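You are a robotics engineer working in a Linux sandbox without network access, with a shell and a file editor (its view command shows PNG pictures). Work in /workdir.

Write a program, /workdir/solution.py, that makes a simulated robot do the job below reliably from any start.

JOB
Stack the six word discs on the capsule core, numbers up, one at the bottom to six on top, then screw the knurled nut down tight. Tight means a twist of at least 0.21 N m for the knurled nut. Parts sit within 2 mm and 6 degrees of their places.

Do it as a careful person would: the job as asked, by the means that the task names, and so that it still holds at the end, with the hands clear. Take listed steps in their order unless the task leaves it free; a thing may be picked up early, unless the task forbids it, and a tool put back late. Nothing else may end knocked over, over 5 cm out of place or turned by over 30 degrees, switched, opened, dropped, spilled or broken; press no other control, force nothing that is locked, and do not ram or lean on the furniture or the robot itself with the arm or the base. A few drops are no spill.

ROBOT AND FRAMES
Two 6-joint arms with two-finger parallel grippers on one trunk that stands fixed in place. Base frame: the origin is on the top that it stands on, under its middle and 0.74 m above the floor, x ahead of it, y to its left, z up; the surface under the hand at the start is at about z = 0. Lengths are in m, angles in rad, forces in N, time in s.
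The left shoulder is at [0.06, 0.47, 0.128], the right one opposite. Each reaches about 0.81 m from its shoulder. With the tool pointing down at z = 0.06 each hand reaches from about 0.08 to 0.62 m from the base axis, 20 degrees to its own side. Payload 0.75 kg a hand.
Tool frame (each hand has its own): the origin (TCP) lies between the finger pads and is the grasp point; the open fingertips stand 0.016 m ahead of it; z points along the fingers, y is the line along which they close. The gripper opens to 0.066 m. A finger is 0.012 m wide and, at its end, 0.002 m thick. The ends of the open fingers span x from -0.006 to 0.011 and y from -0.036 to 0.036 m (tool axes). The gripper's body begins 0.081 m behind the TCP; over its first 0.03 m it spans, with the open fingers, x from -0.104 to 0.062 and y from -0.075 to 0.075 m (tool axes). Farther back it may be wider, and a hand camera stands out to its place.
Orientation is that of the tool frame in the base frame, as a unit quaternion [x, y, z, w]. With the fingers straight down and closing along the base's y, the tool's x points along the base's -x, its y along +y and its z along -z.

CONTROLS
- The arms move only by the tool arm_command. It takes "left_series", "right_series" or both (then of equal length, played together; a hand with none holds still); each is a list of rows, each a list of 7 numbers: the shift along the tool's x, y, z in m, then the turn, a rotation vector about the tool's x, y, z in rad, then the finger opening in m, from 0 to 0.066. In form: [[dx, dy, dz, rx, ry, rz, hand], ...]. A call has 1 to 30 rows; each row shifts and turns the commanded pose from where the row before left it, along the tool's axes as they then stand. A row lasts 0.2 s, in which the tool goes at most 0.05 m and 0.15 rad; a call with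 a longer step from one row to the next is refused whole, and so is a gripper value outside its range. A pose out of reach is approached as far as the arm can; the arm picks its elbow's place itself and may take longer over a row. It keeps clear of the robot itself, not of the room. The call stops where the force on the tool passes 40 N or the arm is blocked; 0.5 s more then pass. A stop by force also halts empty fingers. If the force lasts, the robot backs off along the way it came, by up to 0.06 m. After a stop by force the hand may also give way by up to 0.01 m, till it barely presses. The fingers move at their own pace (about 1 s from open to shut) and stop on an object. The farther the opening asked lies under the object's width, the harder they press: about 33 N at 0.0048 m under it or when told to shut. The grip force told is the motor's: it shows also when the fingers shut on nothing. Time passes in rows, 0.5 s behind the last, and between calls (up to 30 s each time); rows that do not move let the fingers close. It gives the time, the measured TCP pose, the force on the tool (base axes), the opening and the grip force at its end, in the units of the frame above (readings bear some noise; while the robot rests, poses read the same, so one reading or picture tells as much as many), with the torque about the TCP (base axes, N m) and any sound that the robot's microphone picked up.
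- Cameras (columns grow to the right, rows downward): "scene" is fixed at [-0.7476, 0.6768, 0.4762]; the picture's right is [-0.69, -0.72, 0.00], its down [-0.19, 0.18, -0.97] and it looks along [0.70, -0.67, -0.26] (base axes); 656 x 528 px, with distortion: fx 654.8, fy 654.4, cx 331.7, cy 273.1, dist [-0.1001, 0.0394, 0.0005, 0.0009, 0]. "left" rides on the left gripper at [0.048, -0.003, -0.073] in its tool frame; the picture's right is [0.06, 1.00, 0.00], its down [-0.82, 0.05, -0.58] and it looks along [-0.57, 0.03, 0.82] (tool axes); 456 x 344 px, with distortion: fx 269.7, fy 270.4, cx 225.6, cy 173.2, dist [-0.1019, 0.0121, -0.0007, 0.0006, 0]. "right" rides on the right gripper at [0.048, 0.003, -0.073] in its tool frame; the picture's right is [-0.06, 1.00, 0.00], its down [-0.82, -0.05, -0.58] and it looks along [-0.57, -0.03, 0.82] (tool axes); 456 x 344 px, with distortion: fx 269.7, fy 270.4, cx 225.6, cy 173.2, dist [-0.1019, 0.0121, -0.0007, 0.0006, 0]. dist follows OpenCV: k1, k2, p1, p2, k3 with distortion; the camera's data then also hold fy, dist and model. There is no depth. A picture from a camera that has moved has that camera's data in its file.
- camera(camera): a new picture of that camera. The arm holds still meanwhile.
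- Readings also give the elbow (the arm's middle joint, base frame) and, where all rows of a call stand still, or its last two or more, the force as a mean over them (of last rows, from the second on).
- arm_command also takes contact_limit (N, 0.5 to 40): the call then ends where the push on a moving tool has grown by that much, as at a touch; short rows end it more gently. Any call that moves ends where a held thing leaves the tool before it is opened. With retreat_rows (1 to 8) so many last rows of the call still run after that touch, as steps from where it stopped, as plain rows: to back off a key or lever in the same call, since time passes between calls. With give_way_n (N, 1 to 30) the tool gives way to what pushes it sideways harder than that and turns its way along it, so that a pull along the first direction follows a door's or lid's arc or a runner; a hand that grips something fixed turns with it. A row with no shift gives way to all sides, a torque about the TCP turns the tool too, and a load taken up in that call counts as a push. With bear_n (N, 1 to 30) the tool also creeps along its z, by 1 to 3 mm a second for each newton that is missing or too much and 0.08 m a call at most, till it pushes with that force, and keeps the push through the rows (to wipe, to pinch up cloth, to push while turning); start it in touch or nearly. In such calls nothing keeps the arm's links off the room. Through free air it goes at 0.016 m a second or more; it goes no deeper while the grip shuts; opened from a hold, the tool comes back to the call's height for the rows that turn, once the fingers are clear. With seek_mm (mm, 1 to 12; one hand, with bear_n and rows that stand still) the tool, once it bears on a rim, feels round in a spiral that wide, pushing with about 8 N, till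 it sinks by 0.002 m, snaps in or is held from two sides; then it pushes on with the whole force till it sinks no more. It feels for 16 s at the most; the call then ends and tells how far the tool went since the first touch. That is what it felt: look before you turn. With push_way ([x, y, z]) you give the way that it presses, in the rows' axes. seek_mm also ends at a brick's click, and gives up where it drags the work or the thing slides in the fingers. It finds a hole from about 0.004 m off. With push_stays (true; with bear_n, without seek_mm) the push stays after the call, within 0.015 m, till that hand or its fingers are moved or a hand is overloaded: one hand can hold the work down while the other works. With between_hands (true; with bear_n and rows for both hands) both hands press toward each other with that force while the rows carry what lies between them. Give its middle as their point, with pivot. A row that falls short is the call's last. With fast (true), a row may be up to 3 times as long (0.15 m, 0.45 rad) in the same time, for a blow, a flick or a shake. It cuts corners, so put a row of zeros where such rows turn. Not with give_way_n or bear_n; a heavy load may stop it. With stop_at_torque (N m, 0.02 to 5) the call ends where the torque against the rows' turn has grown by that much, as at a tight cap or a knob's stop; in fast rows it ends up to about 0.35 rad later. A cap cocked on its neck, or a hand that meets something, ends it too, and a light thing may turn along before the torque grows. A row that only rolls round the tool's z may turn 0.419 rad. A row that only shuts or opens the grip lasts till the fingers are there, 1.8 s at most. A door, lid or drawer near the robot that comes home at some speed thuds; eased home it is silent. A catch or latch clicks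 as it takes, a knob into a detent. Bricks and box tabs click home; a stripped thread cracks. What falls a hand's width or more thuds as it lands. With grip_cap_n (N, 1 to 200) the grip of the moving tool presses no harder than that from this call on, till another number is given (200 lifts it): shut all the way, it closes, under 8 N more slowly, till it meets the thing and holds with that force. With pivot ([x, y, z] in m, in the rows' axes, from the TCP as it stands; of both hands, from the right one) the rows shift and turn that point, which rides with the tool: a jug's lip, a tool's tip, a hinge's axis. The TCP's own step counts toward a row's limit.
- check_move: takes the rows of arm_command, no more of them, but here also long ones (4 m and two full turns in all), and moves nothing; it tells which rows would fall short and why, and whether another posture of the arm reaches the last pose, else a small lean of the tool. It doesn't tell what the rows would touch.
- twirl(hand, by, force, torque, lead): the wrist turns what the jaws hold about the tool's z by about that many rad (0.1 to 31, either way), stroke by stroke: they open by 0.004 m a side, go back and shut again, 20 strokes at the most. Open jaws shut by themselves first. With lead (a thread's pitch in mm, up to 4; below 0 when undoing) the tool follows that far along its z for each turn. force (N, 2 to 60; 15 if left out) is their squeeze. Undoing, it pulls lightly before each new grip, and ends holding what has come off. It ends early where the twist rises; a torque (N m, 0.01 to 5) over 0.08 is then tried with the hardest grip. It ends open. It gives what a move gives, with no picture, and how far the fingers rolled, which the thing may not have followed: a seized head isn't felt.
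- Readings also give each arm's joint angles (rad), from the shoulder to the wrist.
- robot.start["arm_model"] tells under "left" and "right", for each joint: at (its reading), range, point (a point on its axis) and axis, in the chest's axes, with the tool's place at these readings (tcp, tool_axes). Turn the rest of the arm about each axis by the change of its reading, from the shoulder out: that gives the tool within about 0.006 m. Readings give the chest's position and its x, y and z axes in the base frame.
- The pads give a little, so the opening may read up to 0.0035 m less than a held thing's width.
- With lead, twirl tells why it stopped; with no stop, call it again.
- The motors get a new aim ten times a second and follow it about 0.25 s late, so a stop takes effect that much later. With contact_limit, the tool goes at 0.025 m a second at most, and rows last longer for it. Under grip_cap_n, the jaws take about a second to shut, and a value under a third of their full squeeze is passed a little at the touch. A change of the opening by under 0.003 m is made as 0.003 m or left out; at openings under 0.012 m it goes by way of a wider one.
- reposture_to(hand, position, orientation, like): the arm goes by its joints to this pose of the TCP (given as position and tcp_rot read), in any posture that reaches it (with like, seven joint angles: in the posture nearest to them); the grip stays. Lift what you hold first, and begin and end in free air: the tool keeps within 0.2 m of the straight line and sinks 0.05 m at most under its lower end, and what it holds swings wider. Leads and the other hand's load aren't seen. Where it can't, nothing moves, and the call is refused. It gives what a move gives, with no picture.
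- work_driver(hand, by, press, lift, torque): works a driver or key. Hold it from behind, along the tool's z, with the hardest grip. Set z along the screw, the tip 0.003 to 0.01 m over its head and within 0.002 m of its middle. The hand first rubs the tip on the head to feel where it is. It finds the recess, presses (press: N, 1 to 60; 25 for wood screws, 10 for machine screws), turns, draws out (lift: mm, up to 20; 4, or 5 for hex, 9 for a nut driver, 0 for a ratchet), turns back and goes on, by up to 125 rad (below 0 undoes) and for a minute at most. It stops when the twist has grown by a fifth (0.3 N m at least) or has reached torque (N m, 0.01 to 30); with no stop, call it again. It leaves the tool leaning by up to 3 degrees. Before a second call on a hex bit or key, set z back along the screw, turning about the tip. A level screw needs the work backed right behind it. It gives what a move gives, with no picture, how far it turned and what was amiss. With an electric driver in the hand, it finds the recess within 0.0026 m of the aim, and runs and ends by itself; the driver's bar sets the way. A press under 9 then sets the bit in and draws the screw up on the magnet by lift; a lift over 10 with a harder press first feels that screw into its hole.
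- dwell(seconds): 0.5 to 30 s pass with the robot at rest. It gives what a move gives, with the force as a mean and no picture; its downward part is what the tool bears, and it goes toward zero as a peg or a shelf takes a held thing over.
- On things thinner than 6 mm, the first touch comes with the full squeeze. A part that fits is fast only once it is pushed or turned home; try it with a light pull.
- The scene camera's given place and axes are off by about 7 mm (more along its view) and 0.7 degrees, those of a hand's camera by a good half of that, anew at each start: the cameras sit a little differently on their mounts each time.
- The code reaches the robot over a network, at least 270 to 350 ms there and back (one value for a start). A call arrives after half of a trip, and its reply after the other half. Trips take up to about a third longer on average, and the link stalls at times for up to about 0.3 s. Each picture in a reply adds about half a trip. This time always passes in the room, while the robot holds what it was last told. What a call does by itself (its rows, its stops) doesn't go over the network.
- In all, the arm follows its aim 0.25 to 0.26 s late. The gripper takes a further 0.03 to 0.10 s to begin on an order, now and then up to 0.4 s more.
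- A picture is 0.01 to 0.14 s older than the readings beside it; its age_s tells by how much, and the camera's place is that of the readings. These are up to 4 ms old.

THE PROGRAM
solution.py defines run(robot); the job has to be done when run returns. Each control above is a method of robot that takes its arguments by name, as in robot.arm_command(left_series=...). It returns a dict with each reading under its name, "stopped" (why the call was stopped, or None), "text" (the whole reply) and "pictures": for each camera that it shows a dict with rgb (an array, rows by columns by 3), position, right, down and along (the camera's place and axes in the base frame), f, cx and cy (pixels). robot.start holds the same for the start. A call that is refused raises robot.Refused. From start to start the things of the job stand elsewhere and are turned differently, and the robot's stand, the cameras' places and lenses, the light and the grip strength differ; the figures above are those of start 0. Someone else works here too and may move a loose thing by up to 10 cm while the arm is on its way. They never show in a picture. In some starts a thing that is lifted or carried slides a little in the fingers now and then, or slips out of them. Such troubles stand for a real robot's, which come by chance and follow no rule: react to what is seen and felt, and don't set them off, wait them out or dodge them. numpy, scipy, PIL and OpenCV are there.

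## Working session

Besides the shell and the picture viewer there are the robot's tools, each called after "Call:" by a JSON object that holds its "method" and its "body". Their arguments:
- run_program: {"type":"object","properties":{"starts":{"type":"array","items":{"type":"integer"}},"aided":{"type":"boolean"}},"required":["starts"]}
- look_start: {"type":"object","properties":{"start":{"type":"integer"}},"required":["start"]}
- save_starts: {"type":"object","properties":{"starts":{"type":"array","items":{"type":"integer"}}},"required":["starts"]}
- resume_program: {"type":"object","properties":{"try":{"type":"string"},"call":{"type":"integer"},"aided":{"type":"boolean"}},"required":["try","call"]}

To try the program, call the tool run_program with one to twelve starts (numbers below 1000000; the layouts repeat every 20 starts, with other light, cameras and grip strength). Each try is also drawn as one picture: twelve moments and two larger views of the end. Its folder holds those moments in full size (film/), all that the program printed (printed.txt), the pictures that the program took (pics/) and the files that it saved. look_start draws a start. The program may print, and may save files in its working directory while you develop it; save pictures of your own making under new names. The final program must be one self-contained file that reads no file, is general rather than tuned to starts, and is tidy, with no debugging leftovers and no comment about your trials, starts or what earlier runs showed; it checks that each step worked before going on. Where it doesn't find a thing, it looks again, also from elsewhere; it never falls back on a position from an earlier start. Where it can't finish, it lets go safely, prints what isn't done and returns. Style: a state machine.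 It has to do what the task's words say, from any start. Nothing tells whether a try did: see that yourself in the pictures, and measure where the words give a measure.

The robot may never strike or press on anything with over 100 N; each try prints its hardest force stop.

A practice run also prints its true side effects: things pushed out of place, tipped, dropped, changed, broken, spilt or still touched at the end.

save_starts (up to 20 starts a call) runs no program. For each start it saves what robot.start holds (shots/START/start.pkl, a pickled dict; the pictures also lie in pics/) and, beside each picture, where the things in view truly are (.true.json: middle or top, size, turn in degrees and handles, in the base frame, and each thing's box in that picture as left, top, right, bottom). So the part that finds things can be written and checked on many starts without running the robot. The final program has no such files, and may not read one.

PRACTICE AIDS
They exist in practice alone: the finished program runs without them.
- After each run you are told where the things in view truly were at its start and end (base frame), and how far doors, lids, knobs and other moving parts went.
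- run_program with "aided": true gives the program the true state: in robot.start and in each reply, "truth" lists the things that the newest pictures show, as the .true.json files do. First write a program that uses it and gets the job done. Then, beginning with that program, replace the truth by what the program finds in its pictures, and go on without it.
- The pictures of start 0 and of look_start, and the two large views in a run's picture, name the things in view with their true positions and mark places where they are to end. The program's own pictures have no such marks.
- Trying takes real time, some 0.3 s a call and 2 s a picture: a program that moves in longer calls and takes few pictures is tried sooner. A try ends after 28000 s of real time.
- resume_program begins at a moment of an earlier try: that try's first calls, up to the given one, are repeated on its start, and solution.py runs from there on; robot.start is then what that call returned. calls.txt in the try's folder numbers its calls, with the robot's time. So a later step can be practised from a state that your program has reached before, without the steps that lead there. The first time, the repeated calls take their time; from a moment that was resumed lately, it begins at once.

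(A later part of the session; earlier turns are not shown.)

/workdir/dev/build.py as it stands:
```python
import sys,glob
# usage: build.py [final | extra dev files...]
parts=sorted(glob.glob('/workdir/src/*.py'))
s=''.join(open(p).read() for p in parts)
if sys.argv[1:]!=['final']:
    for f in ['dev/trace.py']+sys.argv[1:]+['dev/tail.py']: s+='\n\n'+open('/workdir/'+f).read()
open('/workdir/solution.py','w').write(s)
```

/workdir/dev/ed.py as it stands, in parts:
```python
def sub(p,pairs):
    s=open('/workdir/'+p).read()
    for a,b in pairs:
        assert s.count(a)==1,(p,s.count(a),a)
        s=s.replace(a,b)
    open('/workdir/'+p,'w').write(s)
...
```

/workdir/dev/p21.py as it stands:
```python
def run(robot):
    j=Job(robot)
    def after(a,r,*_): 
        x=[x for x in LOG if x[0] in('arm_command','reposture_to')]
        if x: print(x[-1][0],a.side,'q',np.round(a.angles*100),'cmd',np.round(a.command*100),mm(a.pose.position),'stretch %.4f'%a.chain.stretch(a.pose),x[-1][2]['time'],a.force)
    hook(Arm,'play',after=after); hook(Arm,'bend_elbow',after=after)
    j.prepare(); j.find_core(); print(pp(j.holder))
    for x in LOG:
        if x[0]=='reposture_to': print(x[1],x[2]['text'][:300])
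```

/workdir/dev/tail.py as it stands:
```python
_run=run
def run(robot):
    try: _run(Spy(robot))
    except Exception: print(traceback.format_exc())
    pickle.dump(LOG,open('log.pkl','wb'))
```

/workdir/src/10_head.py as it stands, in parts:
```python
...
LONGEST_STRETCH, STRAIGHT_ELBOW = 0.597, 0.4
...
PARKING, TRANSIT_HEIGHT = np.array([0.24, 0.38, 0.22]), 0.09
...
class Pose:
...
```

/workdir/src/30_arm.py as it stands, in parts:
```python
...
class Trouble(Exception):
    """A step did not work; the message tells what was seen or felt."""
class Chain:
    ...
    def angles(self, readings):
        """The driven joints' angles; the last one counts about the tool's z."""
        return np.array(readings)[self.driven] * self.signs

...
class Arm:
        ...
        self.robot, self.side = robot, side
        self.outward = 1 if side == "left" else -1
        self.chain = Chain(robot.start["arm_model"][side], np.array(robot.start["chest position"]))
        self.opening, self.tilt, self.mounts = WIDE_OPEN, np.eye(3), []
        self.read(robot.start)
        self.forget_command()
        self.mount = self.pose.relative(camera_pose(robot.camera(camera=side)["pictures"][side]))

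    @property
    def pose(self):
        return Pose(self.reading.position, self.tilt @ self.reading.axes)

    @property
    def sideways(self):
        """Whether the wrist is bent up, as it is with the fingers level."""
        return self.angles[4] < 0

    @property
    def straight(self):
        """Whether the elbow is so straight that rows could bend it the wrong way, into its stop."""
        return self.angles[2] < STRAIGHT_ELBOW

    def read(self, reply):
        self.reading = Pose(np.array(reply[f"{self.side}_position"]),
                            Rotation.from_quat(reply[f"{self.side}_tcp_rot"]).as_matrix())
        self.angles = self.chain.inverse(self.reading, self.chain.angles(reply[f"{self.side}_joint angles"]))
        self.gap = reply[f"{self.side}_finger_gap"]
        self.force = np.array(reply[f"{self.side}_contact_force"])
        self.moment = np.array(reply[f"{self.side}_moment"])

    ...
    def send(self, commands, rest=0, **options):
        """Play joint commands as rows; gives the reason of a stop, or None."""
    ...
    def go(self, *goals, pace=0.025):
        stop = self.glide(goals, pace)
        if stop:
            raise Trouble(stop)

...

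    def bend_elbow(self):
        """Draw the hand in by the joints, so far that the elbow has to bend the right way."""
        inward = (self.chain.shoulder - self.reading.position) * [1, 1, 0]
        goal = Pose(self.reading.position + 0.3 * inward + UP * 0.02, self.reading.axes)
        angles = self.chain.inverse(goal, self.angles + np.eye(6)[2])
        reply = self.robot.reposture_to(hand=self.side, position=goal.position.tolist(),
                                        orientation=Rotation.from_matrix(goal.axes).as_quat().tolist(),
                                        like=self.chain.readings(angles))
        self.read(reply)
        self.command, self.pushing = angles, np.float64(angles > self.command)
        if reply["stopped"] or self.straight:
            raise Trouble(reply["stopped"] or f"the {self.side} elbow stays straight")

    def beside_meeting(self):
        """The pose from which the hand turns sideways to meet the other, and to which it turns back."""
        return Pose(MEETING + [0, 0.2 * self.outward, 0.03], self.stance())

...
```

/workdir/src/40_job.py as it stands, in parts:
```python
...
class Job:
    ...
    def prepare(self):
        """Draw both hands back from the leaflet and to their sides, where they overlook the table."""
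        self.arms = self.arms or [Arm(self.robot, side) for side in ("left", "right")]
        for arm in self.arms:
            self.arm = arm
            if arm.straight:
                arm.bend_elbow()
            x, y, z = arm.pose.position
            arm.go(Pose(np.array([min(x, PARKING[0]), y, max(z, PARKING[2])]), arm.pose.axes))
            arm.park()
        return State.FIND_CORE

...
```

Call:
{"method": "run_program", "body": {"starts": [165], "aided": true}}

```text
start 165: the program ran to its end; ended at 11 s after 10 calls; force stops 0; side effects: none; picture: runs/062_start165/film.png
truly, at the start (base frame, m): word disc middle [0.208, -0.022, 0.019], turned -44.0 degrees; word disc middle [0.29, -0.045, 0.019], turned -62.0 degrees; word disc middle [0.179, 0.03, 0.019], turned -53.0 degrees; word disc middle [0.231, 0.06, 0.019], turned -80.0 degrees; word disc middle [0.238, -0.074, 0.019], turned -35.0 degrees; word disc middle [0.26, 0.008, 0.019], turned -71.0 degrees; knurled nut middle [0.372, -0.236, 0.007], turned 162.0 degrees; disc stand middle [0.234, -0.007, 0.01], turned -60.0 degrees; capsule core middle [0.285, -0.15, 0.028], turned -90.0 degrees; capsule leaflet middle [0.525, -0.24, 0.133], turned -97.0 degrees
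truly, at the end (base frame, m): word disc middle [0.208, -0.022, 0.019], turned -44.0 degrees; word disc middle [0.29, -0.045, 0.019], turned -62.0 degrees; word disc middle [0.179, 0.03, 0.019], turned -53.0 degrees; word disc middle [0.231, 0.06, 0.019], turned -80.0 degrees; word disc middle [0.238, -0.074, 0.019], turned -35.0 degrees; word disc middle [0.26, 0.008, 0.019], turned -71.0 degrees; knurled nut middle [0.372, -0.236, 0.007], turned 162.0 degrees; capsule leaflet middle [0.525, -0.24, 0.133], turned -97.0 degrees; capsule core middle [0.285, -0.15, 0.028], turned -90.0 degrees; disc stand middle [0.234, -0.007, 0.01], turned -60.0 degrees
check every row is in reach
repost0 3.2 None [1.124, 0.915, 0.0, 0.035, 0.0, 2.211, 1.119] [0.2821, 0.0061, 0.239] []
check every row is in reach
repost1 5.0 None [1.124, 0.915, 0.0, 0.033, 0.0, 2.211, 1.119] [0.2821, 0.0061, 0.239] []
check every row is in reach
repost2 6.4 None [1.124, 0.916, 0.0, 0.031, 0.0, 2.211, 1.119] [0.2821, 0.0061, 0.239] []
check every row is in reach
nolike 7.8 None [1.124, 0.916, 0.0, 0.031, 0.0, 2.211, 1.119] [0.2821, 0.006, 0.239] []
park 10.5 None [0.538, 0.806, 0.0, 0.019, 0.03, 2.218, -0.942] [0.4853, 0.2114, 0.2975] []
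```

```bash
cd /workdir && cp src_v5/30_arm.py src/30_arm.py && python - <<'EOF'
exec(open('dev/ed.py').read())
sub('src/30_arm.py',[
("""    def read(self, reply):
""","""    @property
    def straight(self):
        \"\"\"Whether the elbow is so straight that drawing the hand in could bend it the wrong way.\"\"\"
        return self.angles[2] < STRAIGHT_ELBOW

    def read(self, reply):
"""),
("""    def beside_meeting(self):
""","""    def bend_elbow(self):
        \"\"\"Tip the tool inward to the wrist's stop and on, which only the elbow can then follow.\"\"\"
        tipped = np.r_[self.command[:4], self.chain.highest[4], self.command[5]]
        bent = tipped + np.array([0.0, -0.5, 1.0, 0.0, 0.0, 0.0]) * (2 * STRAIGHT_ELBOW - tipped[2])
        self.send(np.linspace(tipped, bent, 12), rest=1)
        if self.straight:
            raise Trouble(f"the {self.side} elbow stays straight")

    def beside_meeting(self):
"""),
])
sub('src/40_job.py',[
("""            arm.go(Pose(np.array([min(x, PARKING[0]), y, max(z, PARKING[2])]), arm.pose.axes))
""","""            arm.go(Pose(np.array([min(x, PARKING[0]), y, max(z, PARKING[2])]), arm.pose.axes))
"""),
])
EOF
python dev/build.py dev/p21.py
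```

```text
(no output)
```

Call:
{"method": "run_program", "body": {"starts": [165,185,13], "aided": true}}

```text
start 165: the program ran to its end; ended at 17 s after 9 calls; force stops 0; side effects: none; picture: runs/063_start165/film.png
truly, at the start (base frame, m): word disc middle [0.208, -0.022, 0.019], turned -44.0 degrees; word disc middle [0.29, -0.045, 0.019], turned -62.0 degrees; word disc middle [0.179, 0.03, 0.019], turned -53.0 degrees; word disc middle [0.231, 0.06, 0.019], turned -80.0 degrees; word disc middle [0.238, -0.074, 0.019], turned -35.0 degrees; word disc middle [0.26, 0.008, 0.019], turned -71.0 degrees; knurled nut middle [0.372, -0.236, 0.007], turned 162.0 degrees; disc stand middle [0.234, -0.007, 0.01], turned -60.0 degrees; capsule core middle [0.285, -0.15, 0.028], turned -90.0 degrees; capsule leaflet middle [0.525, -0.24, 0.133], turned -97.0 degrees
truly, at the end (base frame, m): word disc middle [0.208, -0.022, 0.019], turned -44.0 degrees; word disc middle [0.29, -0.045, 0.019], turned -62.0 degrees; word disc middle [0.179, 0.03, 0.019], turned -53.0 degrees; word disc middle [0.231, 0.06, 0.019], turned -80.0 degrees; word disc middle [0.238, -0.074, 0.019], turned -35.0 degrees; word disc middle [0.26, 0.008, 0.019], turned -71.0 degrees; knurled nut middle [0.372, -0.236, 0.007], turned 162.0 degrees; capsule core middle [0.285, -0.15, 0.028], turned -90.0 degrees; capsule leaflet middle [0.525, -0.24, 0.133], turned -97.0 degrees; boxed capsule kit middle [0.573, -0.617, 0.066], turned -89.0 degrees; disc stand middle [0.234, -0.007, 0.01], turned -60.0 degrees
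arm_command left q [ 112.   59.   80.   -0.  219. -111.] cmd [ 112.   57.   80.    0.  220. -112.] [245.2  85.9 218.9] stretch 0.5787 4.5 [  5.6 -10.7   2.9]
arm_command left q [ 112.   59.   80.   -0.  219. -111.] cmd [ 112.   57.   80.    0.  220. -112.] [245.2  85.9 218.9] stretch 0.5787 4.5 [  5.6 -10.7   2.9]
arm_command left q [ 113.   58.   81.   -0.  219. -113.] cmd [ 114.   56.   82.    0.  220. -113.] [240.   86.  219.6] stretch 0.5776 6.0 [  5.2 -13.5   4.6]
arm_command left q [ 44. -54. 211.   2. 156. 113.] cmd [ 46. -53. 209.   1. 157. 111.] [238.1 380.3 217.7] stretch 0.3499 10.1 [ 3.9 -2.3  3. ]
arm_command right q [ 71. -32. 155.   0. 193.  71.] cmd [ 73. -33. 155.  -0. 194.  72.] [ 241.5 -312.8  333.4] stretch 0.4728 11.7 [4. 2. 4.]
arm_command right q [  47.  -52.  209.   -1.  157. -110.] cmd [  47.  -53.  209.   -1.  157. -111.] [ 241.1 -379.2  219.7] stretch 0.3545 15.9 [3.6 2.1 3.7]
[ 287.2 -131.3    6.1] ax [-0.5 -2. ]

start 185: the program ran to its end; ended at 17 s after 9 calls; force stops 0; side effects: none; picture: runs/063_start185/film.png
truly, at the start (base frame, m): word disc middle [0.208, -0.022, 0.019], turned -44.0 degrees; word disc middle [0.29, -0.045, 0.019], turned -62.0 degrees; word disc middle [0.179, 0.03, 0.019], turned -53.0 degrees; word disc middle [0.231, 0.06, 0.019], turned -80.0 degrees; word disc middle [0.238, -0.074, 0.019], turned -35.0 degrees; word disc middle [0.26, 0.008, 0.019], turned -71.0 degrees; knurled nut middle [0.372, -0.236, 0.007], turned 162.0 degrees; disc stand middle [0.234, -0.007, 0.01], turned -60.0 degrees; capsule core middle [0.285, -0.15, 0.028], turned -90.0 degrees; capsule leaflet middle [0.525, -0.24, 0.133], turned -97.0 degrees
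truly, at the end (base frame, m): word disc middle [0.208, -0.022, 0.019], turned -44.0 degrees; word disc middle [0.29, -0.045, 0.019], turned -62.0 degrees; word disc middle [0.179, 0.03, 0.019], turned -53.0 degrees; word disc middle [0.231, 0.06, 0.019], turned -80.0 degrees; word disc middle [0.238, -0.074, 0.019], turned -35.0 degrees; word disc middle [0.26, 0.008, 0.019], turned -71.0 degrees; knurled nut middle [0.372, -0.236, 0.007], turned 162.0 degrees; capsule core middle [0.285, -0.15, 0.028], turned -90.0 degrees; capsule leaflet middle [0.525, -0.24, 0.133], turned -97.0 degrees; boxed capsule kit middle [0.573, -0.617, 0.066], turned -89.0 degrees; disc stand middle [0.234, -0.007, 0.01], turned -60.0 degrees
arm_command left q [ 112.   58.   81.    0.  219. -111.] cmd [ 112.   57.   80.    0.  220. -112.] [244.3  86.4 219.4] stretch 0.5778 4.5 [  6.6 -12.8   3.9]
arm_command left q [ 112.   58.   81.    0.  219. -111.] cmd [ 112.   57.   80.    0.  220. -112.] [244.3  86.4 219.4] stretch 0.5778 4.5 [  6.6 -12.8   3.9]
arm_command left q [ 113.   57.   82.    0.  219. -112.] cmd [ 113.   56.   81.    0.  220. -112.] [240.1  87.1 219.9] stretch 0.5766 5.9 [  6.5 -12.1   3.1]
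arm_command left q [ 45. -53. 209.   1. 157. 112.] cmd [ 46. -52. 208.   0. 158. 111.] [242.1 379.9 220.9] stretch 0.3551 9.9 [ 3.2 -2.5  3.3]
arm_command right q [ 81. -26. 150.  -0. 192.  81.] cmd [ 81. -26. 150.   0. 191.  81.] [ 239.9 -280.7  330.7] stretch 0.4813 11.8 [3.5 3.5 4.7]
arm_command right q [  45.  -52.  208.    1.  158. -111.] cmd [  46.  -52.  209.    0.  158. -111.] [ 242.4 -379.9  220.3] stretch 0.3557 15.8 [5.3 2.8 3.1]
[ 288.7 -129.     9.2] ax [ 0.1 -3. ]

start 13: the program ran to its end; ended at 17 s after 9 calls; force stops 0; side effects: none; picture: runs/063_start13/film.png
truly, at the start (base frame, m): word disc middle [0.144, 0.131, 0.019], turned -72.0 degrees; word disc middle [0.206, 0.073, 0.019], turned -90.0 degrees; word disc middle [0.142, 0.191, 0.019], turned -81.0 degrees; word disc middle [0.202, 0.193, 0.019], turned -108.0 degrees; word disc middle [0.146, 0.071, 0.019], turned -63.0 degrees; word disc middle [0.204, 0.133, 0.019], turned -99.0 degrees; knurled nut middle [0.173, -0.083, 0.007], turned -179.0 degrees; capsule core middle [0.285, 0.05, 0.028], turned -90.0 degrees; capsule leaflet middle [0.476, -0.021, 0.133], turned -87.0 degrees; disc stand middle [0.174, 0.132, 0.01], turned -88.0 degrees
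truly, at the end (base frame, m): word disc middle [0.144, 0.131, 0.019], turned -72.0 degrees; word disc middle [0.206, 0.073, 0.019], turned -90.0 degrees; word disc middle [0.142, 0.191, 0.019], turned -81.0 degrees; word disc middle [0.202, 0.193, 0.019], turned -108.0 degrees; word disc middle [0.146, 0.071, 0.019], turned -63.0 degrees; word disc middle [0.204, 0.133, 0.019], turned -99.0 degrees; knurled nut middle [0.173, -0.083, 0.007], turned -179.0 degrees; disc stand middle [0.174, 0.132, 0.01], turned -88.0 degrees; boxed capsule kit middle [0.573, -0.417, 0.066], turned -89.0 degrees; capsule core middle [0.285, 0.05, 0.028], turned -90.0 degrees; boxed capsule kit middle [0.577, -0.42, 0.022], turned -90.0 degrees; boxed capsule kit middle [0.582, -0.543, 0.022], turned -88.0 degrees; capsule leaflet middle [0.476, -0.021, 0.133], turned -87.0 degrees
arm_command left q [ 84. -26. 161.  -0. 180. -84.] cmd [ 84. -27. 162.   0. 180. -85.] [240.4 267.9 298.3] stretch 0.4601 2.8 [ 4.1 -4.9  4. ]
arm_command left q [ 46. -53. 209.   0. 158. 112.] cmd [ 46. -53. 209.   0. 158. 111.] [240.3 380.7 220.4] stretch 0.3546 6.8 [ 1.7 -1.2  1.5]
arm_command right q [112.  58.  81.  -0. 219. 111.] cmd [112.  57.  80.  -0. 220. 112.] [245.5 -88.1 219.9] stretch 0.5779 10.5 [ 6.6 14.3  4.1]
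arm_command right q [112.  58.  81.  -0. 219. 111.] cmd [112.  57.  80.  -0. 220. 112.] [245.5 -88.1 219.9] stretch 0.5779 10.5 [ 6.6 14.3  4.1]
arm_command right q [113.  57.  83.   1. 218. 113.] cmd [113.  56.  82.   1. 218. 113.] [238.8 -85.7 219.1] stretch 0.5759 11.9 [ 7.  13.9  4.3]
arm_command right q [  44.  -53.  208.    2.  158. -113.] cmd [  46.  -52.  208.    0.  158. -111.] [ 241.1 -381.6  222.4] stretch 0.3558 15.9 [3.4 1.8 3. ]
[285.5  51.5  -8.9] ax [-0.2  0.1]
```

```bash
cd /workdir && python dev/build.py final && awk 'length>120' solution.py; diff -r src src_v5; wc -l solution.py; cp -r src src_v6; cp solution.py dev/final_v6.py; python -c "import ast;ast.parse(open('solution.py').read())"
```

```text
diff -r src/10_head.py src_v5/10_head.py
33,35c33,34
< # that is used, the elbow's angle under which it counts as straight, the joints' dead bands (the
< # shoulder's for each metre of reach), the least turn worth asking of each, and the upward forces (N)
< # that tell of contact, from light to firm.
---
> # that is used, the joints' dead bands (the shoulder's for each metre of reach), the least turn worth
> # asking of each, and the upward forces (N) that tell of contact, from light to firm.
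37c36
< LONGEST_STRETCH, STRAIGHT_ELBOW = 0.597, 0.4
---
> LONGEST_STRETCH = 0.597
diff -r src/30_arm.py src_v5/30_arm.py
96,100d95
<     @property
<     def straight(self):
<         """Whether the elbow is so straight that drawing the hand in could bend it the wrong way."""
<         return self.angles[2] < STRAIGHT_ELBOW
< 
201,208d195
< 
<     def bend_elbow(self):
<         """Tip the tool inward to the wrist's stop and on, which only the elbow can then follow."""
<         tipped = np.r_[self.command[:4], self.chain.highest[4], self.command[5]]
<         bent = tipped + np.array([0.0, -0.5, 1.0, 0.0, 0.0, 0.0]) * (2 * STRAIGHT_ELBOW - tipped[2])
<         self.send(np.linspace(tipped, bent, 12), rest=1)
<         if self.straight:
<             raise Trouble(f"the {self.side} elbow stays straight")
diff -r src/40_job.py src_v5/40_job.py
79,80d78
<             if arm.straight:
<                 arm.bend_elbow()
1549 solution.py
```

```bash
cd /workdir && sed -n 1,420p solution.py
```

```text
"""Stack the six word discs on the capsule core, then screw the knurled nut down tight.

The hand cameras find every part by fitting its outline. Each grasp and each placement is
measured against the fingers in the same picture, so errors of the arm's readings drop out.
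Lengths are in metres and angles in radians.
"""
from copy import copy
from dataclasses import dataclass
from enum import Enum, auto

import cv2
import numpy as np
from scipy.spatial.transform import Rotation

UP = np.array([0.0, 0.0, 1.0])

# The parts. Discs go by their numbers, one to six; the leaflet gives the colour of each (hues in degrees).
NUT = 7
DISC_HUES = {1: 42.0, 2: 275.0, 3: 213.0, 4: 130.0, 5: 345.0}
GREY_DISC = 6

# The core: the heights of its seat and its tip over the table, and the radius of its shaft.
CORE_SEAT, CORE_TIP, SHAFT_RADIUS = 0.021, 0.048, 0.004

# The gripper: widest opening, fingertips ahead of the TCP, and the outline of a fingertip
# as (x, y beyond the pad's face, z) in the tool frame.
WIDE_OPEN = 0.066
FINGERTIP = 0.016
FINGER_OUTLINE = np.array([[0.0099, 0.0053, 0.008], [0.0088, 0.0001, 0.016],
                           [-0.0016, 0.0001, 0.016], [-0.0038, 0.0001, 0.0038]])

# The arms: the most rows of a call and a row's longest steps, the longest span from shoulder to wrist
# that is used, the elbow's angle under which it counts as straight, the joints' dead bands (the
# shoulder's for each metre of reach), the least turn worth asking of each, and the upward forces (N)
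# that tell of contact, from light to firm.
MOST_ROWS, ROW_SHIFT, ROW_TURN, ROW_ROLL = 30, 0.048, 0.12, 0.4
LONGEST_STRETCH, STRAIGHT_ELBOW = 0.597, 0.4
DEAD_BANDS = np.array([0.0062, 0.056, 0.013, 0.010, 0.009, 0.008])
LEAST_TURNS = np.array([0.001, 0.002, 0.003, 0.005, 0.005, 0.01])
TOUCH_FORCE, BEARING_FORCE, PRESSING_FORCE = 6.0, 7.0, 14.0

# Pictures: the least detail of a printed face at two distances, and the support for a usable fit
# and for a clear one.
PRINT_DISTANCES, LEAST_PRINT = (0.1, 0.4), (0.185, 0.09)
LEAST_SUPPORT, CLEAR_SUPPORT = 0.55, 0.75

# Searching: the part of the table that is searched (x from, x to, y from, y to), the height at which
# parts are looked for, and the least x of a viewpoint that is clear of the robot, by its y.
WORK_AREA, SEARCH_LEVEL = (-0.08, 0.5, -0.56, 0.56), 0.014
VIEW_YS, NEAREST_VIEW_XS = (0.1, 0.18, 0.28, 0.36), (0.18, 0.1, 0.1, 0.18)

# Moving: where the left hand waits (the right one opposite), the height of the TCP in transit, where
# the hands meet to turn a part over and how far each keeps off before, the span from shoulder to
# wrist that leaves room for corrections, and the tool's greatest lean.
PARKING, TRANSIT_HEIGHT = np.array([0.24, 0.38, 0.22]), 0.09
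MEETING, STAND_OFF = np.array([0.16, 0.0, 0.17]), 0.125
EASY_STRETCH, MOST_LEAN = 0.585, 0.5

# The most tries at one part, approaches to the core's tip in one try, and starts of the nut's thread.
MOST_TRIES, MOST_APPROACHES, MOST_SEATINGS = 10, 8, 3

# Grasps: the opening before one, and the middle of the part's top face in the tool frame, for a
# disc on its post, a disc flat on the table and the nut. A held part looks nearer to the camera than
# it is, by this much in the left tool's frame.
PICK_OPENING = 0.048
POST_HOLD, TABLE_HOLD, NUT_HOLD = np.array([[0.0025, 0.0, 0.0095], [0.0025, 0.0, 0.012], [0.0015, 0.0, 0.005]])
HELD_OFFSET = np.array([0.0009, -0.00015, 0.0])

# Screwing: the nut's top when just set on and when seated, the TCP's height meanwhile, the wrist's
# swing to either side, the most strokes, the squeezes (N), and the twists (N m) that tell of seating,
# that count as tight, that are aimed at, and that the wrist's friction adds to a reading.
NUT_STARTED, NUT_SEATED, SCREWING_HEIGHT = 0.0606, 0.0536, 0.0605
WRIST_SWING, MOST_STROKES = 2.7, 16
LIGHT_SQUEEZE, FULL_SQUEEZE = 15, 200
SEATING_TWIST, TIGHT_TWIST, AIMED_TWIST, WRIST_FRICTION = 0.08, 0.21, 0.3, 0.05


# ---------------------------------------------------------------- geometry

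def turn(vector):
    return cv2.Rodrigues(np.asarray(vector, float))[0]


def turn_vector(matrix):
    return Rotation.from_matrix(matrix).as_rotvec()


def proper(matrix):
    """The rotation nearest to a matrix of rounded readings."""
    return Rotation.from_matrix(matrix).as_matrix()


def unit(vectors):
    return vectors / np.maximum(np.linalg.norm(vectors, axis=-1, keepdims=True), 1e-12)


def swing_onto(direction, goal):
    """The least rotation that takes one unit vector onto another."""
    axis = np.cross(direction, goal)
    return turn(unit(axis) * np.arctan2(np.linalg.norm(axis), direction @ goal))


def flat_distance(a, b):
    return float(np.hypot(a[0] - b[0], a[1] - b[1]))


def wrap(angle):
    return (angle + np.pi) % (2 * np.pi) - np.pi


def slant(axes):
    """The angle between a part's own z axis and the vertical."""
    return float(np.arccos(np.clip(axes[2, 2], -1, 1)))


def ring(radius, z=0.0, sides=48, y=0.0):
    angles = np.arange(sides) * 2 * np.pi / sides
    return np.c_[radius * np.cos(angles), y + radius * np.sin(angles), np.full(sides, z)]


def prism(radius, bottom, top, sides=48, y=0.0):
    return np.vstack([ring(radius, bottom, sides, y), ring(radius, top, sides, y)])


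def box(xs, ys, zs):
    return np.array([[x, y, z] for x in xs for y in ys for z in zs])


@dataclass
class Pose:
    position: np.ndarray
    axes: np.ndarray

    def place(self, points):
        return self.position + points @ self.axes.T

    def local(self, points):
        return (points - self.position) @ self.axes

    def carry(self, other):
        return Pose(self.place(other.position), self.axes @ other.axes)

    def relative(self, other):
        return Pose(self.local(other.position), self.axes.T @ other.axes)


def upright(position, yaw=0.0):
    return Pose(np.asarray(position, float), turn(UP * yaw))


# The holder of the core, about the core's axis on the table: plate, flange, hex collar; bolts.
HOLDER_SOLIDS = [box((-0.012, 0.012), (-0.044, 0.044), (0.0, 0.003)), prism(0.026, 0.0, 0.008),
                 prism(0.02656, 0.008, 0.0182, 6)]
BOLT_PLACE = 0.0342
HOLDER_BOLTS = [ring(0.0045, 0.006, 24, y) for y in (-BOLT_PLACE, BOLT_PLACE)]


@dataclass(frozen=True)
class Shape:
    """A round part as it shows from one side, about the middle of the face on that side."""
    radius: float
    height: float
    inner: float   # the radius of the hole, or of the flat within the bevel
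    bevel: float = 0.0

    @property
    def solid(self):
        return prism(self.radius, -self.height, 0.0)


DISC = Shape(0.015, 0.003, 0.0042)
NUT_TOP, NUT_BOTTOM = Shape(0.0138, 0.014, 0.0126, 0.0011), Shape(0.0138, 0.014, 0.0041)


def shape_of(part, overturned=False):
    return DISC if part != NUT else NUT_BOTTOM if overturned else NUT_TOP


def part_name(part):
    return "the knurled nut" if part == NUT else f"disc {part}"


# ---------------------------------------------------------------- pictures

class Picture:
    """A hand camera's picture, with the poses of the camera and the tool when it was taken."""

    def __init__(self, data, camera, tool, gap):
        self.image = np.asarray(data["rgb"], np.float32)
        self.crisp = self.image - cv2.GaussianBlur(self.image, (0, 0), 3.0)
        self.focal = np.array([data["f"], data.get("fy", data["f"])], float)
        self.centre = np.array([data["cx"], data["cy"]], float)
        self.lens = np.array(data.get("dist", np.zeros(5)), float)
        self.camera, self.tool, self.gap = camera, tool, gap
        brightness = self.image.mean(axis=2)
        bright = brightness > 0.65 * np.percentile(brightness, 90)
        self.white = np.median(self.image[bright], axis=0)
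        self.level = float(self.white.mean())
        self.grain = float(np.percentile(np.linalg.norm(self.crisp[bright], axis=1), 30))
        self.fingers = self.mask([])
        for side in (1, -1):
            a, b, c, d = self.project(tool.place(finger_outline(gap, side)))
            wedge = np.array([b + 900 * unit(a - b), b, c, c + 900 * unit(d - c)])
            cv2.fillConvexPoly(self.fingers, np.round(wedge).astype(np.int32), 1)
        self.fingers = cv2.dilate(self.fingers, np.ones((7, 7), np.uint8))

    def project(self, points):
        local = self.camera.local(points)
        depth = np.maximum(local[..., 2], 0.01)
        x, y = np.clip(local[..., 0] / depth, -1.5, 1.5), np.clip(local[..., 1] / depth, -1.5, 1.5)
        k1, k2, p1, p2, k3 = self.lens
        r = x * x + y * y
        gain = 1 + r * (k1 + r * (k2 + r * k3))
        u = x * gain + 2 * p1 * x * y + p2 * (r + 2 * x * x)
        v = y * gain + p1 * (r + 2 * y * y) + 2 * p2 * x * y
        return np.stack([u, v], axis=-1) * self.focal + self.centre

    def pixel_size(self, point):
        return float(self.camera.local(point)[2] / self.focal[0])

    def sample(self, pixels, crisp=False):
        """The colours at these pixels; if crisp, less the soft shading around them."""
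        grid = pixels.astype(np.float32).reshape(pixels.shape[0], -1, 2)
        source = self.crisp if crisp else self.image
        values = cv2.remap(source, grid, None, cv2.INTER_LINEAR, borderMode=cv2.BORDER_REPLICATE)
        return values.reshape(pixels.shape[:-1] + (3,))

    def mask(self, solids, margin=0):
        """The pixels that these convex solids cover."""
        covered = np.zeros(self.image.shape[:2], np.uint8)
        for solid in solids:
            hull = cv2.convexHull(np.round(self.project(solid) * 16).astype(np.int32))
            cv2.fillConvexPoly(covered, hull, 1, shift=4)
        return cv2.dilate(covered, np.ones((2 * margin + 1,) * 2, np.uint8))

    def shows(self, pixels, hidden):
        """Which of these pixels lie in the picture and outside the mask."""
        height, width = hidden.shape
        u, v = np.round(pixels[..., 0]).astype(int), np.round(pixels[..., 1]).astype(int)
        inside = (u > 2) & (u < width - 3) & (v > 2) & (v < height - 3)
        return inside & (hidden[np.clip(v, 0, height - 1), np.clip(u, 0, width - 1)] == 0)

    def outline(self, pose, solid, spacing=2.5):
        """Points on a convex solid's outline, in its own frame, with their outward normals."""
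        pixels = self.project(pose.place(solid))
        first = cv2.convexHull(pixels.astype(np.float32), returnPoints=False).ravel()
        second = np.roll(first, -1)
        sides = pixels[second] - pixels[first]
        lengths = np.maximum(np.linalg.norm(sides, axis=1), 1e-6)
        ends = np.cumsum(lengths)
        along = np.linspace(0, ends[-1], int(np.clip(ends[-1] / spacing, 24, 200)), endpoint=False)
        side = np.searchsorted(ends, along, side="right")
        share = (1 - (ends[side] - along) / lengths[side])[:, None]
        normals = unit(sides[side][:, ::-1] * [1, -1])
        return solid[first[side]] * (1 - share) + solid[second[side]] * share, normals

    def edges(self, pixels, normals, reach, polarity):
        """The offset of the edge along each normal, and its contrast.

        Polarity 1 asks for an edge that is brighter outside, -1 darker outside, 0 for any.
        """
        steps = np.arange(-reach - 1.5, reach + 1.51, 0.5)
        lines = pixels[:, None] + steps[None, :, None] * normals[:, None]
        sideways = normals[:, None, ::-1] * [1, -1]
        profile = sum(self.sample(lines + shift * sideways) for shift in (-1, 0, 1)) / 3
        change, steps = profile[:, 3:] - profile[:, :-3], (steps[3:] + steps[:-3]) / 2
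        polarity = np.broadcast_to(polarity, len(pixels))[:, None]
        slope = np.where(polarity == 0, np.linalg.norm(change, axis=2) / np.sqrt(3),
                         change.mean(axis=2) * polarity)
        peaks = (slope[:, 1:-1] >= slope[:, :-2]) & (slope[:, 1:-1] >= slope[:, 2:])
        merit = np.where(peaks, slope[:, 1:-1], 0) * np.exp(-0.5 * (steps[1:-1] / reach) ** 2)
        best, rows = merit.argmax(axis=1) + 1, np.arange(len(pixels))
        before, peak, after = (slope[rows, best + k] for k in (-1, 0, 1))
        fraction = (after - before) / np.maximum(2 * (2 * peak - before - after), 1e-6)
        contrast = np.where(merit.max(axis=1) > 0, peak, 0) / self.level
        return steps[best] + 0.5 * np.clip(fraction, -1, 1), contrast

    def plan_view(self, z, cell, hidden):
        """The picture laid out on the level z: its points, their colours and which are seen."""
        x, y, height = self.camera.position - z * UP
        span = 1.35 * height
        xs = np.arange(max(WORK_AREA[0], x - span), min(WORK_AREA[1], x + span), cell)
        ys = np.arange(max(WORK_AREA[2], y - span), min(WORK_AREA[3], y + span), cell)
        points = np.stack(np.broadcast_arrays(xs[None], ys[:, None], z), axis=-1)
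        pixels = self.project(points)
        seen = self.shows(pixels, hidden) & (np.hypot(points[..., 0] - x, points[..., 1] - y) < span)
        return points, self.sample(pixels), seen


def camera_pose(data):
    return Pose(np.array(data["position"]), proper(np.array([data["right"], data["down"], data["along"]]).T))


def finger_outline(gap, side):
    return (FINGER_OUTLINE + [0, gap / 2, 0]) * [1, side, 1]


def strongest(score, least, spacing, most):
    """The row and column of the highest local peaks of a score map."""
    peaks = (score >= cv2.dilate(score, np.ones((spacing, spacing), np.uint8))) & (score > least)
    return sorted(zip(*np.nonzero(peaks)), key=lambda cell: -score[cell])[:most]


@dataclass
class Fit:
    pose: Pose
    support: float   # the share of the visible outline that lies on an edge
    visible: float   # the share of the outline that is in view


def slide_onto_edges(picture, pose, contour, reach):
    """Shift a model across the view to where most of its outline lies on edges."""
    points, normals, polarity, _ = contour(pose)
    if len(points) < 12:
        return pose
    pixels = picture.project(pose.place(points))
    steps = np.arange(-reach, reach + 0.1, 1.5)
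    shifts = np.stack(np.meshgrid(steps, steps), axis=-1).reshape(-1, 1, 2)
    change = picture.sample(pixels + shifts + 1.5 * normals) - picture.sample(pixels + shifts - 1.5 * normals)
    slope = np.where(polarity == 0, np.linalg.norm(change, axis=2) / np.sqrt(3), change.mean(axis=2) * polarity)
    best = shifts[np.tanh(slope / (0.15 * picture.level)).mean(axis=1).argmax(), 0]
    shift = picture.camera.axes[:, :2] @ best * picture.pixel_size(pose.position)
    return Pose(pose.position + shift, pose.axes)


def fit_contour(picture, pose, contour, reaches, shift_slack, turn_slack, least_contrast):
    """Move a model until its outline lies on the picture's edges.

    contour(pose) gives the visible outline's points, normals and polarities, and its share of
    the whole. The slacks tell how far the model may plausibly be from the pose given.
    """
    guess = pose
    stiffness = 1 / np.r_[np.broadcast_to(shift_slack, 3), np.broadcast_to(turn_slack, 3)] ** 2
    for reach in reaches:
        points, normals, polarity, visible = contour(pose)
        if len(points) < 12:
            return Fit(pose, 0.0, 0.0)
        pixels = picture.project(pose.place(points))
        offsets, contrast = picture.edges(pixels, normals, reach, polarity)
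        targets = pixels + offsets[:, None] * normals
        trust = np.clip(contrast / least_contrast - 0.7, 0, 1)
        for _ in range(4):
            world = pose.place(points)
            pixels = picture.project(world)
            miss = ((targets - pixels) * normals).sum(axis=1)
            slopes = np.stack([((picture.project(world + 1e-5 * axis) - pixels) * normals).sum(axis=1) / 1e-5
                               for axis in np.eye(3)], axis=1)
            slopes = np.hstack([slopes, np.cross(world - pose.position, slopes)])
            weights = trust / (1 + (miss / (0.25 * reach)) ** 2)
            drift = np.r_[pose.position - guess.position, turn_vector(pose.axes @ guess.axes.T)]
            step = np.linalg.solve(slopes.T @ (slopes * weights[:, None]) + np.diag(stiffness),
                                   slopes.T @ (weights * miss) - stiffness * drift)
            pose = Pose(pose.position + step[:3], turn(step[3:]) @ pose.axes)
    return Fit(pose, float(np.mean((contrast > least_contrast) & (np.abs(miss) < 0.9))), visible)


# ---------------------------------------------------------------- what the pictures show

def fit_fingers(picture):
    """Where the fingertips, and so the tool, truly are in the picture."""
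    def contour(pose):
        points, normals = [], []
        for side in (1, -1):
            corners = finger_outline(picture.gap, side)
            pixels = picture.project(pose.place(corners))
            for k in range(3):
                share = np.linspace(0.14, 0.86, 16)[:, None]
                points.append(corners[k] * (1 - share) + corners[k + 1] * share)
                normals.append(np.tile(unit(pixels[k + 1] - pixels[k])[::-1] * [-side, side], (16, 1)))
        return np.vstack(points), np.vstack(normals), np.ones(96), 1.0

    fits = []
    for farther in (0.0, -0.005, 0.005, -0.01, 0.01):
        guess = Pose(picture.tool.position + farther * picture.camera.axes[:, 2], picture.tool.axes)
        guess = slide_onto_edges(picture, guess, contour, 30)
        fits.append(fit_contour(picture, guess, contour, (7, 5, 3, 2, 2), 0.01, 0.008, 0.08))
    return max(fits, key=lambda fit: fit.support)


def fit_holder(picture, pose, top, covers, turn_slack, search):
    """Fit the core's holder, which is stacked up to the height top; covers are solids in front of it."""
    def contour(pose):
        hidden = picture.fingers | picture.mask(covers + [pose.place(prism(DISC.radius, CORE_SEAT, top))], 4)
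        solids = [pose.place(solid) for solid in HOLDER_SOLIDS]
        body = picture.mask(solids)
        collar = picture.mask(solids[1:] + [pose.place(prism(SHAFT_RADIUS, 0, CORE_TIP, 12))], 2)
        pieces, whole = [], 0
        for solid, polarity in [(s, 1) for s in HOLDER_SOLIDS] + [(b, -1) for b in HOLDER_BOLTS]:
            points, normals = picture.outline(pose, solid)
            pixels = picture.project(pose.place(points))
            beside = np.clip(pixels + 2 * normals, 3, np.array(body.shape[::-1]) - 4)
            outer = picture.shows(beside, body if polarity > 0 else collar)
            keep = outer & picture.shows(pixels, hidden)
            pieces.append((points[keep], normals[keep], np.full(keep.sum(), polarity)))
            whole += outer.sum()
        points, normals, polarity = (np.concatenate(column) for column in zip(*pieces))
        return points, normals, polarity, len(points) / max(whole, len(points), 1)

    pose = slide_onto_edges(picture, pose, contour, search / picture.pixel_size(pose.position))
    return fit_contour(picture, pose, contour, (7, 5, 3, 2, 2), 0.02, turn_slack, 0.05)


def holder_guesses(picture):
    """Rough poses of dark things that are shaped like the holder."""
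    cell = 0.002
    points, colours, seen = picture.plan_view(0.008, cell, picture.fingers)
    darkness = (np.clip((0.5 - colours.mean(axis=2) / picture.level) / 0.12, -1, 1) * seen).astype(np.float32)
    x, y = np.meshgrid(np.arange(-30, 31) * cell, np.arange(-30, 31) * cell)
    yaws, scores = np.radians(np.arange(0, 180, 12)), []
    for yaw in yaws:
        across, along = x * np.cos(yaw) + y * np.sin(yaw), y * np.cos(yaw) - x * np.sin(yaw)
        beyond = np.minimum(np.hypot(x, y) - 0.026, np.maximum(abs(across) - 0.012, abs(along) - 0.044))
        inner, outer = (beyond < -0.001) & (np.hypot(x, y) > 0.019), (beyond > 0.004) & (beyond < 0.012)
        scores.append(cv2.filter2D(darkness, -1, inner / inner.sum() - outer / outer.sum(),
                                   borderType=cv2.BORDER_CONSTANT))
    scores = np.array(scores)
    return [upright(points[peak] * [1, 1, 0], yaws[scores[:, peak[0], peak[1]].argmax()])
            for peak in strongest(scores.max(axis=0), 0.8, 15, 4)]
```

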